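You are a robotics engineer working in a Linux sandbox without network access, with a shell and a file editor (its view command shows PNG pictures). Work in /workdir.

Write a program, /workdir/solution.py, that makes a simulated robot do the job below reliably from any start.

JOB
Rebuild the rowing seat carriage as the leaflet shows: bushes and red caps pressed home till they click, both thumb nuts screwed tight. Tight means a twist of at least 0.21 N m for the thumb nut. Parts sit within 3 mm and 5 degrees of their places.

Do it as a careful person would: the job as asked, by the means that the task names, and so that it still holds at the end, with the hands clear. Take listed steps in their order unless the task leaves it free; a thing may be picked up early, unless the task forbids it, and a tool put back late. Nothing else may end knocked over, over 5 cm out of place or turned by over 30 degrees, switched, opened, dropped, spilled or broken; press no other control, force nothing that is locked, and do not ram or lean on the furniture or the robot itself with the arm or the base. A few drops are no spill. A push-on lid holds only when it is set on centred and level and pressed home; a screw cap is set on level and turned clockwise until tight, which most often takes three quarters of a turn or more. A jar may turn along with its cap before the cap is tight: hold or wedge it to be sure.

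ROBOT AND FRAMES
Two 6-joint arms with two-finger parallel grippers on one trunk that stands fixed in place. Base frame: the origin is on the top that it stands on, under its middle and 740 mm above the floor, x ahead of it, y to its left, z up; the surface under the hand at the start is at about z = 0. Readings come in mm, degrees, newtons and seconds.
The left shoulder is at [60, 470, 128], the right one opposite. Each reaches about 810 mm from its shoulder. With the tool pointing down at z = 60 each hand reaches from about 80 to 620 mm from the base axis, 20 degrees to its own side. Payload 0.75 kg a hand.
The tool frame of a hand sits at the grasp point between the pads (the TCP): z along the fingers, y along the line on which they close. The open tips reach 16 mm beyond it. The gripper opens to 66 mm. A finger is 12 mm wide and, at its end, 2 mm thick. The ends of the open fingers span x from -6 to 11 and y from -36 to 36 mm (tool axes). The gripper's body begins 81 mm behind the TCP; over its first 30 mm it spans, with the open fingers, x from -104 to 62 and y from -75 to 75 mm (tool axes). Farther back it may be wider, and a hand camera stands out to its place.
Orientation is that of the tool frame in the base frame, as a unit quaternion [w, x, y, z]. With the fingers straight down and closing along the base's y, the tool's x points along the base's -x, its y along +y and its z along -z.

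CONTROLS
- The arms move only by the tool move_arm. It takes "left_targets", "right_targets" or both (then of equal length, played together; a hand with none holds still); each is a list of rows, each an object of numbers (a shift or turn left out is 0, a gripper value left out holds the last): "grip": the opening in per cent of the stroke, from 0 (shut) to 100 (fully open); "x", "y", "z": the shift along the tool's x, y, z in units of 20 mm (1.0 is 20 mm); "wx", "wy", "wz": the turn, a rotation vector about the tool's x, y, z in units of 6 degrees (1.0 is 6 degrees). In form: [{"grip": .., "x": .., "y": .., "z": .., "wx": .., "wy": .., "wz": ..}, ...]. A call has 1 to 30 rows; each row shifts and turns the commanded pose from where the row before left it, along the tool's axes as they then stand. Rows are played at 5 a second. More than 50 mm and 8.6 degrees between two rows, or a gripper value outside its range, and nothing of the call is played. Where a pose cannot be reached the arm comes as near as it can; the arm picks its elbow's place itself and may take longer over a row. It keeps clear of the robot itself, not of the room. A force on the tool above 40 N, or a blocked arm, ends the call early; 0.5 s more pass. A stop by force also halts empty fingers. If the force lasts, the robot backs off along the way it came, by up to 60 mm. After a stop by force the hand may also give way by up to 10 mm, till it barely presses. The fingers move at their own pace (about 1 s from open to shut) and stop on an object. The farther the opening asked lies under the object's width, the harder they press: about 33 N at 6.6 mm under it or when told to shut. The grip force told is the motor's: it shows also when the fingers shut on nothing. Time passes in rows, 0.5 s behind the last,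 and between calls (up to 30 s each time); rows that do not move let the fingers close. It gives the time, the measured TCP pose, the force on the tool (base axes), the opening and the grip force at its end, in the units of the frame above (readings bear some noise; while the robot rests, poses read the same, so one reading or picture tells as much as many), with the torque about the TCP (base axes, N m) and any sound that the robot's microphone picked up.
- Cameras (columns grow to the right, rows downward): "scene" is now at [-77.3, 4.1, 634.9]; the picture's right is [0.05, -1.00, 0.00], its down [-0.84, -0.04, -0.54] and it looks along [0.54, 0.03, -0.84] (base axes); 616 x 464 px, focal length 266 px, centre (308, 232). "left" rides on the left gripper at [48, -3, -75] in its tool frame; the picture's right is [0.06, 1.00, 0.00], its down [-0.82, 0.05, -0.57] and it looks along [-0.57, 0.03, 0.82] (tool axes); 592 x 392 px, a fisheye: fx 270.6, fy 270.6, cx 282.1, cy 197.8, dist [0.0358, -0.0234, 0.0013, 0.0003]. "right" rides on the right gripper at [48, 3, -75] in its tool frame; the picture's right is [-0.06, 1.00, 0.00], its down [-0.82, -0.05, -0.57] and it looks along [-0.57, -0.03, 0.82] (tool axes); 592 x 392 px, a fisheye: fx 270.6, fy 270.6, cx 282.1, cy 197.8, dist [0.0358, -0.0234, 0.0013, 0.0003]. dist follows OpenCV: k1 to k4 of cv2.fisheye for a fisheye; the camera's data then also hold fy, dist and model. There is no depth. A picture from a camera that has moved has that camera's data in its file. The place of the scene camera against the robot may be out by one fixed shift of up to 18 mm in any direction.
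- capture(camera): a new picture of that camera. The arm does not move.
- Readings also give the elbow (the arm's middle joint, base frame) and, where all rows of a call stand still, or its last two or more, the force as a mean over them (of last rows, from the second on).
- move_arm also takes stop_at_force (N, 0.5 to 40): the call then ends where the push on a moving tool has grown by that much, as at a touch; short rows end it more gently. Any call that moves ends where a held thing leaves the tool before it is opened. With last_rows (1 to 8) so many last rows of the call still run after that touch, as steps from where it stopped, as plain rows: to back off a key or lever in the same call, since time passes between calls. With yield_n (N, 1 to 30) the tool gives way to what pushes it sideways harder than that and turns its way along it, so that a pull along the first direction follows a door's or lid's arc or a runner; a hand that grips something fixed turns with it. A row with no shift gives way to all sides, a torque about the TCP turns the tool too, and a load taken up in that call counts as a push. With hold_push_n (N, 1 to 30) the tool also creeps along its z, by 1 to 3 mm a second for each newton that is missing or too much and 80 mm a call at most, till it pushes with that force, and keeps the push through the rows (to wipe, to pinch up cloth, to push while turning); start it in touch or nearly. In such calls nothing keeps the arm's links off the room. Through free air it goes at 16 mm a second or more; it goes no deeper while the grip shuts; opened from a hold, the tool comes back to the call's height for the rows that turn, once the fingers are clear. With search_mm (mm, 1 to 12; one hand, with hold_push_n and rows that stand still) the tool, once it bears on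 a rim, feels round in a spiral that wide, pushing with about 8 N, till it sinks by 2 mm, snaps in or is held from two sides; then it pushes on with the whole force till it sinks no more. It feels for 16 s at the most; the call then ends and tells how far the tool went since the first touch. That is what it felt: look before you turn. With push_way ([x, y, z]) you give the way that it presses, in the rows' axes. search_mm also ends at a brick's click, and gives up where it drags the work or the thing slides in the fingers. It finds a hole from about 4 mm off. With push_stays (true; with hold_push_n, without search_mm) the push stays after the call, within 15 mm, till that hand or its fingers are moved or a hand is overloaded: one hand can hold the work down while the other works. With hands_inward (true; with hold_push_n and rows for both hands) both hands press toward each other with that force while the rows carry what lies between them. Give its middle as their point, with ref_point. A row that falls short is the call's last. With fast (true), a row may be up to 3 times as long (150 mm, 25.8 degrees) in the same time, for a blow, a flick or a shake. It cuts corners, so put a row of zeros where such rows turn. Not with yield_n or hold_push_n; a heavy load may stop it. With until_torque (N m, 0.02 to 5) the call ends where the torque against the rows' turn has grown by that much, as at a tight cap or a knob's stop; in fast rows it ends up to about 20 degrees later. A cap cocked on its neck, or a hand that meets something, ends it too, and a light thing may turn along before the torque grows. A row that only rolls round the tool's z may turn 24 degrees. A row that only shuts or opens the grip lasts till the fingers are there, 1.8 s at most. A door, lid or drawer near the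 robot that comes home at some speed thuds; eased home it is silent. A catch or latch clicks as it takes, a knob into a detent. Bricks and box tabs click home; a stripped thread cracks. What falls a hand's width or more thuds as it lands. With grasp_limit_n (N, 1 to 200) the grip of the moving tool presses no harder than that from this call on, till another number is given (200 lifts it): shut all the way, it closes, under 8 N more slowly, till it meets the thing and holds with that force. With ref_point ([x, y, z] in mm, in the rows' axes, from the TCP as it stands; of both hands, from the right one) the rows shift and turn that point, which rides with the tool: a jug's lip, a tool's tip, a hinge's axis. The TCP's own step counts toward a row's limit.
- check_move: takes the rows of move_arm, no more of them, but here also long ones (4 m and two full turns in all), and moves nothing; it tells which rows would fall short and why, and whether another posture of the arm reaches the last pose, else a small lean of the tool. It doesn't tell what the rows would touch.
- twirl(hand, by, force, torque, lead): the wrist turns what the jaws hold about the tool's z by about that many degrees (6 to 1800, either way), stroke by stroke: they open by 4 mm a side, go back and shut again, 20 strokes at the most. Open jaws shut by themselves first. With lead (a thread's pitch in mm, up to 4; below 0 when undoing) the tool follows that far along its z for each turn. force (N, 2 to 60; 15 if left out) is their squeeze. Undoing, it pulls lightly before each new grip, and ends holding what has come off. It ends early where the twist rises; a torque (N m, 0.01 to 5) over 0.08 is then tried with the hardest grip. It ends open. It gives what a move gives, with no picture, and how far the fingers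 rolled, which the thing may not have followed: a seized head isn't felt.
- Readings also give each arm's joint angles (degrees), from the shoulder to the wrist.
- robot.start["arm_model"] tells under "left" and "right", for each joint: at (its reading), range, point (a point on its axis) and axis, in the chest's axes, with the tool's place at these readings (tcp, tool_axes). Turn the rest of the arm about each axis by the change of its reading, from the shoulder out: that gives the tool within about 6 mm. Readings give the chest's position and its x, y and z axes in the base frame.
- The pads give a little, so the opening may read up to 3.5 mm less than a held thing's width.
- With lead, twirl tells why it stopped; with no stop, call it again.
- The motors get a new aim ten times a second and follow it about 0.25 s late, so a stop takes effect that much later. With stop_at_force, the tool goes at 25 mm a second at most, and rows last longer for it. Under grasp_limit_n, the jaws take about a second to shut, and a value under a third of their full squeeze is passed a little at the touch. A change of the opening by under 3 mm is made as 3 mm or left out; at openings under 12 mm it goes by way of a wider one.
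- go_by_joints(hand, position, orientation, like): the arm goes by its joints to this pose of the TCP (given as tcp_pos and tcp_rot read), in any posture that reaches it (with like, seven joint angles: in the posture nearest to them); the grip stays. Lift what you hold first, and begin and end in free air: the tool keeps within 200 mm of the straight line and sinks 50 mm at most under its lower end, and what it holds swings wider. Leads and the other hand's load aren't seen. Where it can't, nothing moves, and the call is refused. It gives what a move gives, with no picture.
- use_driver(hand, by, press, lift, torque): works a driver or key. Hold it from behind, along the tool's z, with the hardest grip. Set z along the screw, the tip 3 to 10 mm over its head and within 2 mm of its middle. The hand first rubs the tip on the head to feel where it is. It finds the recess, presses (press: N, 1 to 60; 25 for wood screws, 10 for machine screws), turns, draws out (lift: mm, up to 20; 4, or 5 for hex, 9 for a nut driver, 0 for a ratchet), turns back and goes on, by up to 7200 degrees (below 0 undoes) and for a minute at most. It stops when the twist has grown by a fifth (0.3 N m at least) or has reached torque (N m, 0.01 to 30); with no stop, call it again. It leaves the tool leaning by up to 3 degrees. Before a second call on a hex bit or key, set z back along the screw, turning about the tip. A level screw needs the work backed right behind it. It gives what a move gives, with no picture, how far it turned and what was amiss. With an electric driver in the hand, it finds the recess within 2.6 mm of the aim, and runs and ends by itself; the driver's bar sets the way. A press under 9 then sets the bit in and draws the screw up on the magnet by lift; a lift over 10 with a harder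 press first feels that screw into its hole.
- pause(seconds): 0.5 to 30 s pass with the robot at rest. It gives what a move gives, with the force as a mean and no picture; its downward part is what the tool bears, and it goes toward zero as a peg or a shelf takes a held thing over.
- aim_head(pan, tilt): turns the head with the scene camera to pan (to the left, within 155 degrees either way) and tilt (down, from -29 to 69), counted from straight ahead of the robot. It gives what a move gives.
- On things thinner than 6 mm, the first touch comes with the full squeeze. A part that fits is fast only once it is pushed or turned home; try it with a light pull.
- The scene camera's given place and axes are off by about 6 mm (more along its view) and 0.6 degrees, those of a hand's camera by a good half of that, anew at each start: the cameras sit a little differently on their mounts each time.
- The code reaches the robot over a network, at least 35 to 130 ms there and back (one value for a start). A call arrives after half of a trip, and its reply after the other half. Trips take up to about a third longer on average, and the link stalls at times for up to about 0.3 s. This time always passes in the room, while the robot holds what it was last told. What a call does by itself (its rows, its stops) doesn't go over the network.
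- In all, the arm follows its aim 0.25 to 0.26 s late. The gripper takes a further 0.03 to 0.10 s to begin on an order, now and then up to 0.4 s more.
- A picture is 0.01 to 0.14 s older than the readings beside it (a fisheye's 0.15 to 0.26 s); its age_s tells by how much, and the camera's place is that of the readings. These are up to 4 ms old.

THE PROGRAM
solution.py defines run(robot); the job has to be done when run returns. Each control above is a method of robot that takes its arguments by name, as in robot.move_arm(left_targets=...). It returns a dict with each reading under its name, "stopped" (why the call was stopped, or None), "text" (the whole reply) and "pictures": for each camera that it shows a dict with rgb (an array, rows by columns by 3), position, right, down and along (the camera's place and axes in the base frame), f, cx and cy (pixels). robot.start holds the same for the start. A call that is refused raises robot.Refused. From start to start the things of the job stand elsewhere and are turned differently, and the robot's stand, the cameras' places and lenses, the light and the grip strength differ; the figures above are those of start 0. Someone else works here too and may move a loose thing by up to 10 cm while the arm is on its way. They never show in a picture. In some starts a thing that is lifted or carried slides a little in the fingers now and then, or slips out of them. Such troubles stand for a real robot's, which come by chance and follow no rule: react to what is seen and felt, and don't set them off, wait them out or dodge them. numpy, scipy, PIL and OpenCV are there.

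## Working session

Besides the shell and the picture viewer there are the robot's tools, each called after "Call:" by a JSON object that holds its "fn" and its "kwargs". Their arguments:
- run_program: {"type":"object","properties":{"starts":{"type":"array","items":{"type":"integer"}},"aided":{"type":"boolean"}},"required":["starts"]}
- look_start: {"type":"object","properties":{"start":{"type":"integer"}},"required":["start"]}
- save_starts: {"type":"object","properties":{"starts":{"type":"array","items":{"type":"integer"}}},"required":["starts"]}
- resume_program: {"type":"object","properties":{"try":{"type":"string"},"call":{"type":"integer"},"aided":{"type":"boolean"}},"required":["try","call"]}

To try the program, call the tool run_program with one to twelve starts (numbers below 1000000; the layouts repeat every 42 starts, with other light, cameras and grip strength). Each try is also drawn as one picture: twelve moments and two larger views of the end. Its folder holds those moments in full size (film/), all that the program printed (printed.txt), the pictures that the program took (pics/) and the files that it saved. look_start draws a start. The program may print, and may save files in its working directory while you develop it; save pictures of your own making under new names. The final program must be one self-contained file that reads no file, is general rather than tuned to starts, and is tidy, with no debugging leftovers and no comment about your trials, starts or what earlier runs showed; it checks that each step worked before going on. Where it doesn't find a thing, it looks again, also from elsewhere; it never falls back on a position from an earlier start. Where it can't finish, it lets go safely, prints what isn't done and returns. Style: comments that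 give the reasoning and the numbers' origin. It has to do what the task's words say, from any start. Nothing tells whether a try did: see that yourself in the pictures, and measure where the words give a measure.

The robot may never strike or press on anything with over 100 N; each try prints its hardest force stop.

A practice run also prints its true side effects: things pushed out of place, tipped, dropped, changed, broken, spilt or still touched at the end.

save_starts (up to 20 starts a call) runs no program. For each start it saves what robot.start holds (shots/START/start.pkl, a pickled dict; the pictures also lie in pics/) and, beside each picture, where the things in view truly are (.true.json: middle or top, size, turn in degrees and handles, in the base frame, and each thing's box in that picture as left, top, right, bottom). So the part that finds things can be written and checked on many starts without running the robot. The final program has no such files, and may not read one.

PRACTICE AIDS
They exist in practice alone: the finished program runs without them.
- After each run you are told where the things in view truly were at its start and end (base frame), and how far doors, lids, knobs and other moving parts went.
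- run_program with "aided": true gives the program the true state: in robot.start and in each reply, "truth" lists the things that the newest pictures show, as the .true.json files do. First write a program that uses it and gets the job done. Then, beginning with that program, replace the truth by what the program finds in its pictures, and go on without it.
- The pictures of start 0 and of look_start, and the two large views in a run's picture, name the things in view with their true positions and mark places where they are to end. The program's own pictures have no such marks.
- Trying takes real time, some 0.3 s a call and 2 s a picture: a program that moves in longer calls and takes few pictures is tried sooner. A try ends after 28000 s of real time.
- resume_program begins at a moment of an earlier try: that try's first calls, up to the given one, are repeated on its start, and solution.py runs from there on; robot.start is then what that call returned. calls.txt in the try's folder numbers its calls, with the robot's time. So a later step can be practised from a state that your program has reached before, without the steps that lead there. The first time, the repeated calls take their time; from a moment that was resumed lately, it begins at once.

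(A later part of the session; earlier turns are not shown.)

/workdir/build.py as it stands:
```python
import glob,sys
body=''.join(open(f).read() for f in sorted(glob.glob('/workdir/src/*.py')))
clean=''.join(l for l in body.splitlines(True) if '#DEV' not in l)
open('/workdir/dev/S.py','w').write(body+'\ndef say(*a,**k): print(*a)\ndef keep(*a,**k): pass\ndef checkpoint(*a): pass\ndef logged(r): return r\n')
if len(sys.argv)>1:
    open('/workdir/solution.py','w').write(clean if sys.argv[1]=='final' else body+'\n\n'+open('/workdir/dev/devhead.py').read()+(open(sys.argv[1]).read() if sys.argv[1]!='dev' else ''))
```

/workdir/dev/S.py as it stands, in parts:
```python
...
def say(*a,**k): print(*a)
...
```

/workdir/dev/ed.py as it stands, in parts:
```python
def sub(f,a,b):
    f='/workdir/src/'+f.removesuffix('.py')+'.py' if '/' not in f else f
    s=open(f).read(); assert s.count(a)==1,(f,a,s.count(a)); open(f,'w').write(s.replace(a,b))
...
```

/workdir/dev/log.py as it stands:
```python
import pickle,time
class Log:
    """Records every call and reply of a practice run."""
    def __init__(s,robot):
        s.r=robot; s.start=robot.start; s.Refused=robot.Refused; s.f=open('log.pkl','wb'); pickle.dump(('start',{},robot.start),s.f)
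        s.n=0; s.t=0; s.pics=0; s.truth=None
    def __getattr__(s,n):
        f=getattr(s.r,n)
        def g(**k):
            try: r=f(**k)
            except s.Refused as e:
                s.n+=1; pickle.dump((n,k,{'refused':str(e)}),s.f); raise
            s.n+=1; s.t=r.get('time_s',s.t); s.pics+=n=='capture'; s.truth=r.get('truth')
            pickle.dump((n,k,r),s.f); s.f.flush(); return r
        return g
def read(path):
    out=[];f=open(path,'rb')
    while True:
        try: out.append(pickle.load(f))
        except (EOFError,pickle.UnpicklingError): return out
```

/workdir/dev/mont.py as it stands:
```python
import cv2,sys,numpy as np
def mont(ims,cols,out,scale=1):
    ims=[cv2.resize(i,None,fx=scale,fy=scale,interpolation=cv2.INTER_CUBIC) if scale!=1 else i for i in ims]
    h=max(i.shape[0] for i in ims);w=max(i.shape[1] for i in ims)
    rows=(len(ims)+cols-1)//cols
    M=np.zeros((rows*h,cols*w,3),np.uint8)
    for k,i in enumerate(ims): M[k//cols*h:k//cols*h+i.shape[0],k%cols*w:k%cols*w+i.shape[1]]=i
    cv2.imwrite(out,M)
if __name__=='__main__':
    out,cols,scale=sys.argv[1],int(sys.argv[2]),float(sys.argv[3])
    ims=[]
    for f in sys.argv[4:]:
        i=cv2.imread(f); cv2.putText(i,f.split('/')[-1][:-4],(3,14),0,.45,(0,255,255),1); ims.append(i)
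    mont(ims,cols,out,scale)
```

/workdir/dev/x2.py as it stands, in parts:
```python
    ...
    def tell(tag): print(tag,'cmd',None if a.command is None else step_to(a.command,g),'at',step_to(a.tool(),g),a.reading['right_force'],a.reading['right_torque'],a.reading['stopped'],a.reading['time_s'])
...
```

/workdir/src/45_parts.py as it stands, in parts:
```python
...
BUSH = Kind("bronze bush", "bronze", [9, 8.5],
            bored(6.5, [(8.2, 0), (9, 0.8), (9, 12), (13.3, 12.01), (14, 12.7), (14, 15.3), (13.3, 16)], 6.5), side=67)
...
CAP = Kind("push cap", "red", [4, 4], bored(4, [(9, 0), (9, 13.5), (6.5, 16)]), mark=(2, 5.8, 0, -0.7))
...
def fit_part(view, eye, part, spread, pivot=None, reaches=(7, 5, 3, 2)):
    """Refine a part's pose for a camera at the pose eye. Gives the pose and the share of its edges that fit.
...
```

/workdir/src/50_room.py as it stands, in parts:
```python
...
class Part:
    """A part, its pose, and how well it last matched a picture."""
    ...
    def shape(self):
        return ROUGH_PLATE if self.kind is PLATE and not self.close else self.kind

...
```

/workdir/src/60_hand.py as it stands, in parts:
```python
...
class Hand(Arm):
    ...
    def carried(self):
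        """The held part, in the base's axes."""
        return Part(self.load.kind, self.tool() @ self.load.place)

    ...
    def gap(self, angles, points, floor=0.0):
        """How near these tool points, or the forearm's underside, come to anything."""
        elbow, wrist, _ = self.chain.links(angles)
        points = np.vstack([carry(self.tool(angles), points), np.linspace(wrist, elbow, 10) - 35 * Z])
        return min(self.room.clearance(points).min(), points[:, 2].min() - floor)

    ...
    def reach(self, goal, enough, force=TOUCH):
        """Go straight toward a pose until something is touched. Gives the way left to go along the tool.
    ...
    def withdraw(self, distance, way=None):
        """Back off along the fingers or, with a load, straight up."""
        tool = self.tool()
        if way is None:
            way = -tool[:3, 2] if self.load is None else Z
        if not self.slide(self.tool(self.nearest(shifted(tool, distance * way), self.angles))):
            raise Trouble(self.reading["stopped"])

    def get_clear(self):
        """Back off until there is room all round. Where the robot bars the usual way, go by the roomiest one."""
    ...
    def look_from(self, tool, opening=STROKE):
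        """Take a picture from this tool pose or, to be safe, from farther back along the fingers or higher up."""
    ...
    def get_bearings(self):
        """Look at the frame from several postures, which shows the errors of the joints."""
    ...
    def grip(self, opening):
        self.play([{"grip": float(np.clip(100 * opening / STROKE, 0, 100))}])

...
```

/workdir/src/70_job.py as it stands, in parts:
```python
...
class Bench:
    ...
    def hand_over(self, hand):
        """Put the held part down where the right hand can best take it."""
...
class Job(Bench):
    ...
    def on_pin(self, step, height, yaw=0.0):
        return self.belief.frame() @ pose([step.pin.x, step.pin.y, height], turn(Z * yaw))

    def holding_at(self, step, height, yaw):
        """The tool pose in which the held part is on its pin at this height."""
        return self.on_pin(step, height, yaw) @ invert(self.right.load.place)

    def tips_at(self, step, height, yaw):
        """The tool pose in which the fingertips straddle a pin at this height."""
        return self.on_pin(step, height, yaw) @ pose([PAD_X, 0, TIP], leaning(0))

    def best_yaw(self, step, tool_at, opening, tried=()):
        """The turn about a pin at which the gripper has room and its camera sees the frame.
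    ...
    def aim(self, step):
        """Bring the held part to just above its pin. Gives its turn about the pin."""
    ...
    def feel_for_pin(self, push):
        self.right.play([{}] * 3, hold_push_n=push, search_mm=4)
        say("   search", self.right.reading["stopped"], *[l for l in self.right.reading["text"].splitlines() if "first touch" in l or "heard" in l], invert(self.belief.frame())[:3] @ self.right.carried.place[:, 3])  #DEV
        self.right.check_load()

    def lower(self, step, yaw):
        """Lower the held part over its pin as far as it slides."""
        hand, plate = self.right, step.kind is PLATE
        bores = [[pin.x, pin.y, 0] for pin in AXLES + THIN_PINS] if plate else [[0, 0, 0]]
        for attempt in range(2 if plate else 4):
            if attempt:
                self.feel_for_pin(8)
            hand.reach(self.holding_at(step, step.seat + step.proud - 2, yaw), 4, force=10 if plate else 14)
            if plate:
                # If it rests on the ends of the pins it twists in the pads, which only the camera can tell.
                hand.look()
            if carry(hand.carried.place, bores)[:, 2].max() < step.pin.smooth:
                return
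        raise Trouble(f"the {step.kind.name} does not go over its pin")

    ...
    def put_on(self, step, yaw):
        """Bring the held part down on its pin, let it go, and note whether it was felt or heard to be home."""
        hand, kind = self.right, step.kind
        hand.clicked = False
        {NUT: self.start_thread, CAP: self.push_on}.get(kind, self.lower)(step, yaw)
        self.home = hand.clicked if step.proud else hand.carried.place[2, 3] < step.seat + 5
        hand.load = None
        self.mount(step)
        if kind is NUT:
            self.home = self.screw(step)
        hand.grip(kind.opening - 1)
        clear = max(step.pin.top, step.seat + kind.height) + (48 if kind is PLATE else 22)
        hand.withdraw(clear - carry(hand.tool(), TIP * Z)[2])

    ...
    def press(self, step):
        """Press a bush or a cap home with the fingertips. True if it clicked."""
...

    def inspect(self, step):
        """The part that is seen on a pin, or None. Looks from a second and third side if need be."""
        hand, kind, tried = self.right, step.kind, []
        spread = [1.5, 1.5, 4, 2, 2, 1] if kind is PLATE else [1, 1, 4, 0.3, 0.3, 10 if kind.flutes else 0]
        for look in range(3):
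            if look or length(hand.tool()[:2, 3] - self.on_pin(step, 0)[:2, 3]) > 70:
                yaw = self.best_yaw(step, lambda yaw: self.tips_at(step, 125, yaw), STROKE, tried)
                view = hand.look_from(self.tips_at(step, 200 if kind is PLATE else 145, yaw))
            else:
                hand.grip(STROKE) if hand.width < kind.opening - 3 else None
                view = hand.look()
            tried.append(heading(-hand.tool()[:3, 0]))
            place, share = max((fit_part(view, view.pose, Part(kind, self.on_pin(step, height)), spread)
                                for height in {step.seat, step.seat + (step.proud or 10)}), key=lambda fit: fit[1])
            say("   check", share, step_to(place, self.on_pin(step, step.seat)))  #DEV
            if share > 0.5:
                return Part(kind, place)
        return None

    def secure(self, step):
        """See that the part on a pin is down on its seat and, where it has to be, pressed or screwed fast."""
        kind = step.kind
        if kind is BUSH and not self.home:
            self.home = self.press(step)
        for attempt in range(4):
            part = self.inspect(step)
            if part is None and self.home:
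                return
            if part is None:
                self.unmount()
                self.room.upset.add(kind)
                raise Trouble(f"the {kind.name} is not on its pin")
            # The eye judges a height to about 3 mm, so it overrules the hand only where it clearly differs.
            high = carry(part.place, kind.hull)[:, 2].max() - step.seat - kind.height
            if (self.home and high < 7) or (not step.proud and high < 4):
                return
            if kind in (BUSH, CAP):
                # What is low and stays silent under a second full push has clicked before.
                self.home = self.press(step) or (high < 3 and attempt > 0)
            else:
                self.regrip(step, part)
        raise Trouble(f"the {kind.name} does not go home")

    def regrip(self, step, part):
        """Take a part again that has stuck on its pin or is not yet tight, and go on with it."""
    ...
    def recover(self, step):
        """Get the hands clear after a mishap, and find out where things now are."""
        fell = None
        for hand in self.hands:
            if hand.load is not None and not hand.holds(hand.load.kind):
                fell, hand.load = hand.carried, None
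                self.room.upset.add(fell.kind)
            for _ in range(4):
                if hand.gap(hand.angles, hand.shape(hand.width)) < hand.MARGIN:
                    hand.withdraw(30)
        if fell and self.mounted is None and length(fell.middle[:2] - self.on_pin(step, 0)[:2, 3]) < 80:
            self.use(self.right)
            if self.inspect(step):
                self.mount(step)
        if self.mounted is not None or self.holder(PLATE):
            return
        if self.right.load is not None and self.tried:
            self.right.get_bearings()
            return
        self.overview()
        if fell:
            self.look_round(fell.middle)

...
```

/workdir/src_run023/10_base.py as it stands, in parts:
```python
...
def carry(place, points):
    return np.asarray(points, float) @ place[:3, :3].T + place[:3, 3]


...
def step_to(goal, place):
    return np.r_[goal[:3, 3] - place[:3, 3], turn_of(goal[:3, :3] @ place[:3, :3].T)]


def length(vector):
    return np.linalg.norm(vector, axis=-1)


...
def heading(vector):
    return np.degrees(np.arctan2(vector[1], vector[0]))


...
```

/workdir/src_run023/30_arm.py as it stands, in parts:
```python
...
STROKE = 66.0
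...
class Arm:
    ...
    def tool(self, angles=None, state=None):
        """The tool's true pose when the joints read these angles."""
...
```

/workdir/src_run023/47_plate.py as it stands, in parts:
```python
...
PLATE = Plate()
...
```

```bash
cd /workdir/dev; cat ed.py; grep -n "Pin(" ../src_run023/40_things.py; cat > /tmp/e2.py <<'EOF'
import sys; sys.path.insert(0, '/workdir/dev')
from ed import sub, between
sub('70_job', '''        for attempt in range(2 if plate else 4):
            if attempt:
                self.feel_for_pin(8)
            hand.reach(self.holding_at(step, step.seat + step.proud - 2, yaw), 4, force=10 if plate else 14)
            if plate:
                # If it rests on the ends of the pins it twists in the pads, which only the camera can tell.
                hand.look()
            if carry(hand.carried.place, bores)[:, 2].max() < step.pin.smooth:
                return
''', '''        low = max(step.pin.smooth, step.seat + step.proud + 3)
        for attempt in range(2 if plate else 4):
            if attempt:
                self.feel_for_pin(8)
            hand.reach(self.holding_at(step, step.seat + step.proud - 2, yaw), 4, force=10 if plate else 14)
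            if plate or hand.carried.place[2, 3] > low:
                # What rests on a pin's end or shoulder twists in the pads, which only the camera can tell.
                hand.look()
            if carry(hand.carried.place, bores)[:, 2].max() < low:
                return
''')
sub('70_job', '''        self.home = hand.clicked if step.proud else hand.carried.place[2, 3] < step.seat + 5
        hand.load = None
''', '''        height, hand.load = hand.carried.place[2, 3], None
        self.home = hand.clicked if step.proud else height < step.seat + 5
''')
sub('70_job', '''        clear = max(step.pin.top, step.seat + kind.height) + (48 if kind is PLATE else 22)
''', '''        clear = max(step.pin.top, max(height, step.seat) + kind.height) + (48 if kind is PLATE else 22)
''')
s = open('/workdir/src/70_job.py').read()
a, b = s.index('    def inspect(self, step):'), s.index('    def secure(self, step):')
s = s[:a] + '''    def see_on_pin(self, view, step, heights, spread):
        """The best fit, as (share, Part), of a part that stands on its pin at about one of these heights."""
        fits = [(0, None)]
        for height in heights:
            place, share = fit_part(view, view.pose, Part(step.kind, self.on_pin(step, height)), spread)
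            say("   check", share, step_to(place, self.on_pin(step, step.seat)))  #DEV
            if length(place[:2, 3] - self.on_pin(step, 0)[:2, 3]) < 5:
                fits.append((share, Part(step.kind, place)))
        return max(fits, key=lambda fit: fit[0])

    def inspect(self, step):
        """The part that is seen on a pin, or None. Looks from a second and third side if need be."""
        hand, kind, tried, views = self.right, step.kind, [], []
        spread = np.array([1.5, 1.5, 4, 2, 2, 1] if kind is PLATE else [1, 1, 4, 0.3, 0.3, 10 if kind.flutes else 0])
        for look in range(3):
            if look or length(hand.tool()[:2, 3] - self.on_pin(step, 0)[:2, 3]) > 70:
                yaw = self.best_yaw(step, lambda yaw: self.tips_at(step, 125, yaw), STROKE, tried)
                height = 200 if kind is PLATE else step.pin.top + kind.height / 2 + 37
                views.append(hand.look_from(self.tips_at(step, height, yaw)))
            else:
                if hand.width < kind.opening - 3:
                    hand.grip(STROKE)
                views.append(hand.look())
            tried.append(heading(-hand.tool()[:3, 0]))
            share, part = self.see_on_pin(views[-1], step, (step.seat, step.seat + (step.proud or 10)), spread)
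            if share > 0.5:
                return part
        # It may have cocked and stuck farther up. So loose a fit has to hold in two views.
        heights = np.arange(step.pin.top - 4, step.seat, -13)
        fits = sorted((self.see_on_pin(view, step, heights, spread + [1.5, 1.5, 3, 9, 9, 0]) for view in views),
                      key=lambda fit: -fit[0])
        (best, part), (second, other) = fits[:2]
        return part if best > 0.6 and second > 0.45 and length(part.middle - other.middle) < 8 else None

''' + s[b:]
open('/workdir/src/70_job.py', 'w').write(s)
sub('70_job', '''            if kind in (BUSH, CAP):
                # What is low and stays silent under a second full push has clicked before.
                self.home = self.press(step) or (high < 3 and attempt > 0)
            else:
                self.regrip(step, part)
''', '''            if kind not in (BUSH, CAP):
                self.regrip(step, part)
            elif high < 3 and attempt > 1:
                # What is low and has stayed silent under two more full pushes has clicked unheard.
                return
            else:
                self.home = self.press(step)
''')
sub('70_job', '''            for _ in range(4):
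                if hand.gap(hand.angles, hand.shape(hand.width)) < hand.MARGIN:
                    hand.withdraw(30)
''', '''            hand.get_clear()
''')
sub('70_job', '''        if self.right.load is not None and self.tried:
            self.right.get_bearings()
''', '''        if self.right.load is not None and self.tried:
            # If it fails from two sides, the fault is more likely in the hold than in the aim.
            if len(self.tried) % 2 == 0:
                self.hand_over(self.right)
            self.right.get_bearings()
''')
EOF
python3 /tmp/e2.py && cd /workdir && python3 build.py && cat dev/t60.py && cat dev/t53.py
```

```text
def sub(f,a,b):
    f='/workdir/src/'+f.removesuffix('.py')+'.py' if '/' not in f else f
    s=open(f).read(); assert s.count(a)==1,(f,a,s.count(a)); open(f,'w').write(s.replace(a,b))
def between(f,a,b,new):
    f='/workdir/src/'+f.removesuffix('.py')+'.py' if '/' not in f else f
    s=open(f).read(); i=s.index(a); j=s.index(b,i) if b else len(s); open(f,'w').write(s[:i]+new+s[j:])
35:AXLES = [Pin(13.5, side * 70.0, 6.0, 101.5, 87.0) for side in (1, -1)]
36:THIN_PINS = [Pin(-36.5, side * 36.0, 4.0, 104.5, 99.0) for side in (1, -1)]
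37:ALL_PINS = Pin(0.0, 0.0, 0.0, 104.5, 98.0)      # the side plate goes over all four at once
from replay import *
import S; S.say=lambda *a:print(*a)
R=Replay('020_start14',int(sys.argv[1]))
try: run(R)
except End: print('end',R.n)
from replay import *
from mont import mont
ims=[]
for s in sys.argv[1:]:
    R=Replay(f'023_start{s}'); job=Job(R)
    import S; S.say=lambda *a:None
    views=[]
    st=Bench.study
    def study(self,v): views.append(v); st(self,v)
    Bench.study=study
    job.survey(); Bench.study=st
    im=heightmap(job.room,[p.middle for p in job.room.loose if p.score<=.68]); im=cv2.resize(im,None,fx=.7,fy=.7,interpolation=cv2.INTER_AREA)
    ims+=[views[0].rgb[:,:,::-1].astype(np.uint8),im]
mont(ims,2,'/workdir/tmp/a.png')
```

```bash
cd /workdir/dev; time python3 t60.py 60 2>&1 | tail -20 | cut -c1-220; python3 t53.py 31 25 2>&1 | tail -5
```

```text
   settle [1.71 1.1  1.22] [ 0.06 -0.5   0.14]
   settle [0.98 0.59 2.83] [-0.01 -0.41 -0.02]
   reach [-0.3   0.84 -0.39] [ 0.36 -0.14  0.13] [-1.1, -1.9, 7.6] 
   grip 20.9 32.6 [-0.9, -3.6, 4.3]
   load spacer ring 0.8974358974358975 [ 2.65 -0.11 17.32] [  0.57  -0.04 -57.3 ] 20.9
   load spacer ring 0.7435897435897436 [ 2.7  -0.09 17.2 ] [  0.3   -0.06 -57.3 ] 20.9
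   frame right 1.0 74 [ 0.13  1.1   0.73 -0.08 -0.11  0.24]
   settle [0.69 0.21 0.98] [ 0.07 -0.35 -0.03]
   settle [0.54 0.42 0.98] [ 0.07 -0.19 -0.03]
   reach [  1.14   2.32 -67.1 ] [ 0.82 -0.6  -0.04] [-3.0, -5.4, -1.3] stopp
   reach [ 2.03  0.7  -4.78] [ 1.44 -1.44  0.51] [0.1, 1.2, 0.3] 
   reach [ 1.77  0.93 -3.63] [ 1.25 -1.39 -0.12] [5.5, 8.0, -0.3] 
   check 0.7450980392156863 [-1.72 -1.43 -1.65  0.03  0.01  0.  ]
   check 0.696078431372549 [-1.57 -0.86  1.25  0.03  0.02  0.  ]
STEP 1 spacer ring
candidate spacer ring 3.0145613589248876 left [112.75 299.25   4.  ] [0. 0. 1.] 0.96711034 -72.79234030115656 0
   sees spacer ring [112.75 296.75   4.  ] 0 0.97;
candidate spacer ring -4.989155721459751 left [112.75 296.75   4.  ] [0. 0. 1.] 0.96903276 -73.02641231378938 0
   near 0.7941176470588235 [-1.08 -0.25 -1.03  0.    0.01 -0.  ]
end 60
real	0m8.626s
user	0m8.556s
sys	0m0.401s
```

View /workdir/tmp/a.png

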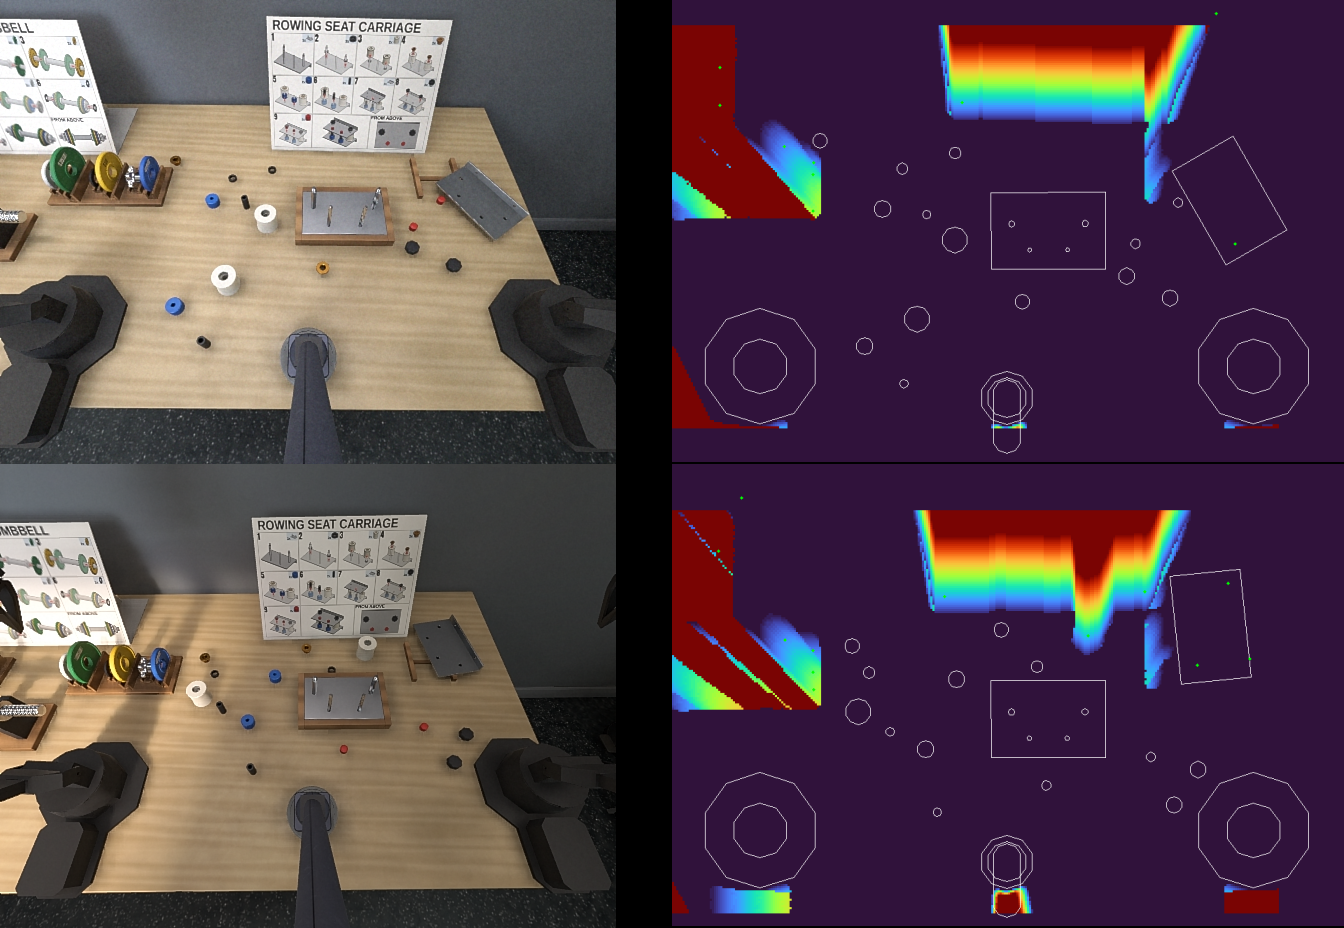

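```bash
cd /workdir; grep -n "STEP [2-4] \|candidate seat\|loose\|TROUBLE" runs/023_start25/notes.txt | head -20 | cut -c1-700
```

```text
2:[4 p1 t5] loose side plate [ 440. -396.] 0 1.00; spacer ring [348. 252.] 0 0.99; push cap [ 191. -283.] 0 0.98; thumb nut [ 168. -374.] 0 0.98; bronze bush [398. 285.] 0 0.97; thumb nut [ 100. -327.] 0 0.97; spacer sleeve [ 85. 123.] 0 0.97; spacer sleeve [237. 213.] 0 0.97; push cap [135. -85.] 0 0.96; bronze bush [430.   2.] 0 0.90; spacer ring [362. -66.] 0 0.85; seat roller [274. 273.] 0 0.81; guide roller [336.  86.] 0 0.80; guide roller [203. 146.] 0 0.77; seat roller [ 420. -163.] 0 0.65; guide roller [407. 411.] 0 0.54; spacer ring [674. 492.] 0 0.52; spacer ring [ 378. -471.] 0 0.52;
9:[18 p7 t40] loose side plate [ 448. -388.] 0 1.00; spacer ring [361. 262.] 0 0.99; push cap [ 200. -274.] 0 0.98; thumb nut [ 176. -364.] 0 0.98; bronze bush [411. 295.] 0 0.98; thumb nut [ 109. -318.] 0 0.97; spacer sleeve [ 94. 133.] 0 0.97; spacer sleeve [248. 222.] 0 0.97; push cap [146. -75.] 0 0.95; bronze bush [442.  11.] 0 0.90; spacer ring [372. -58.] 0 0.85; guide roller [348.  96.] 0 0.82; seat roller [286. 283.] 0 0.81; guide roller [214. 155.] 0 0.78; spacer ring [693. 505.] 0 0.52; spacer ring [ 386. -462.] 0 0.52;
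40:[52 p15 t97] TROUBLE the held thing left the tool
41:[55 p16 t102] loose side plate [ 444. -392.] 0 1.00; push cap [ 198. -276.] 0 0.98; spacer sleeve [ 94. 131.] 0 0.98; thumb nut [ 174. -366.] 0 0.97; spacer sleeve [247. 221.] 0 0.97; bronze bush [410. 293.] 0 0.97; thumb nut [ 107. -319.] 0 0.97; push cap [143. -77.] 0 0.95; spacer ring [178.  59.] 0 0.94; bronze bush [441.  10.] 0 0.91; guide roller [346.  94.] 0 0.82; seat roller [285. 282.] 0 0.81; guide roller [213. 154.] 0 0.78; spacer ring [686. 496.] 90 0.60; spacer ring [ 378. -460.] 90 0.57;
59:[76 p22 t136] STEP 2 seat roller
60:[76 p22 t136] candidate seat roller 3.10 left [284.8 281.5  24.9] [0. 0. 1.] 0.81 -54.97 0
62:[79 p23 t145] candidate seat roller -4.94 left [287.2 276.8  24.9] [0. 0. 1.] 0.88 -55.36 0
70:[88 p25 t160] TROUBLE the held thing left the tool
71:[91 p26 t165] loose side plate [ 448. -392.] 0 1.00; push cap [ 199. -276.] 0 0.98; bronze bush [410. 294.] 0 0.98; spacer sleeve [247. 221.] 0 0.97; thumb nut [ 175. -366.] 0 0.97; thumb nut [ 107. -320.] 0 0.97; spacer sleeve [ 94. 130.] 0 0.96; push cap [144. -78.] 0 0.96; bronze bush [441.  10.] 0 0.89; seat roller [144.  86.] 0 0.84; guide roller [346.  94.] 0 0.80; seat roller [227. -13.] 90 0.79; guide roller [213. 153.] 0 0.78; seat roller [ 226. -140.] 90 0.70;
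73:[93 p27 t171] candidate seat roller -15.27 left [228.  -16.8  52.8] [0. 1. 0.] 0.81 270.00 48
76:[96 p28 t181] candidate seat roller 0.02 right [144.8  85.8  24.9] [0. 0. 1.] 0.72 81.32 0
78:[99 p29 t191] candidate seat roller -7.97 right [143.2  86.5  24.9] [0. 0. 1.] 0.77 81.48 0
94:[117 p33 t220] STEP 3 seat roller
95:[117 p33 t220] candidate seat roller 16.97 right [ 225.8 -140.    52.8] [0. 1. 0.] 0.70 90.00 -24
97:[119 p34 t224] candidate seat roller 7.09 right [ 236.8 -140.    52.8] [0. 1. 0.] 0.53 270.00 48
100:[121 p35 t231] candidate seat roller 26.03 left [231.2 -11.2  52.8] [-0.3  1.   0. ] 0.42 105.00 -40
102:[124 p36 t243] candidate seat roller -0.59 right [243.2   4.8  52.8] [-1.   0.3  0. ] 0.53 165.00 -40
105:[127 p37 t255] candidate seat roller 36.19 right [ 427.2 -156.    24.9] [0. 0. 1.] 0.28 -4.48 36
107:[129 p38 t262] candidate seat roller 38.55 right [ 236.8 -140.    52.8] [0. 1. 0.] 0.53 270.00 48
109:[131 p39 t266] candidate seat roller 23.37 right [ 251.2 -108.8   52.8] [0.7 0.7 0. ] 0.53 45.00 -40
```

```bash
cd /workdir; python3 build.py dev && python3 -c "import ast;ast.parse(open('solution.py').read())" && grep -c "" solution.py && grep -n "DROP" solution.py | head; rm -rf src_run024; cp -r src src_run024; df -h /workdir | tail -1
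```

```text
2290
/dev/vda        252G  7.3G   74G   9% /
```

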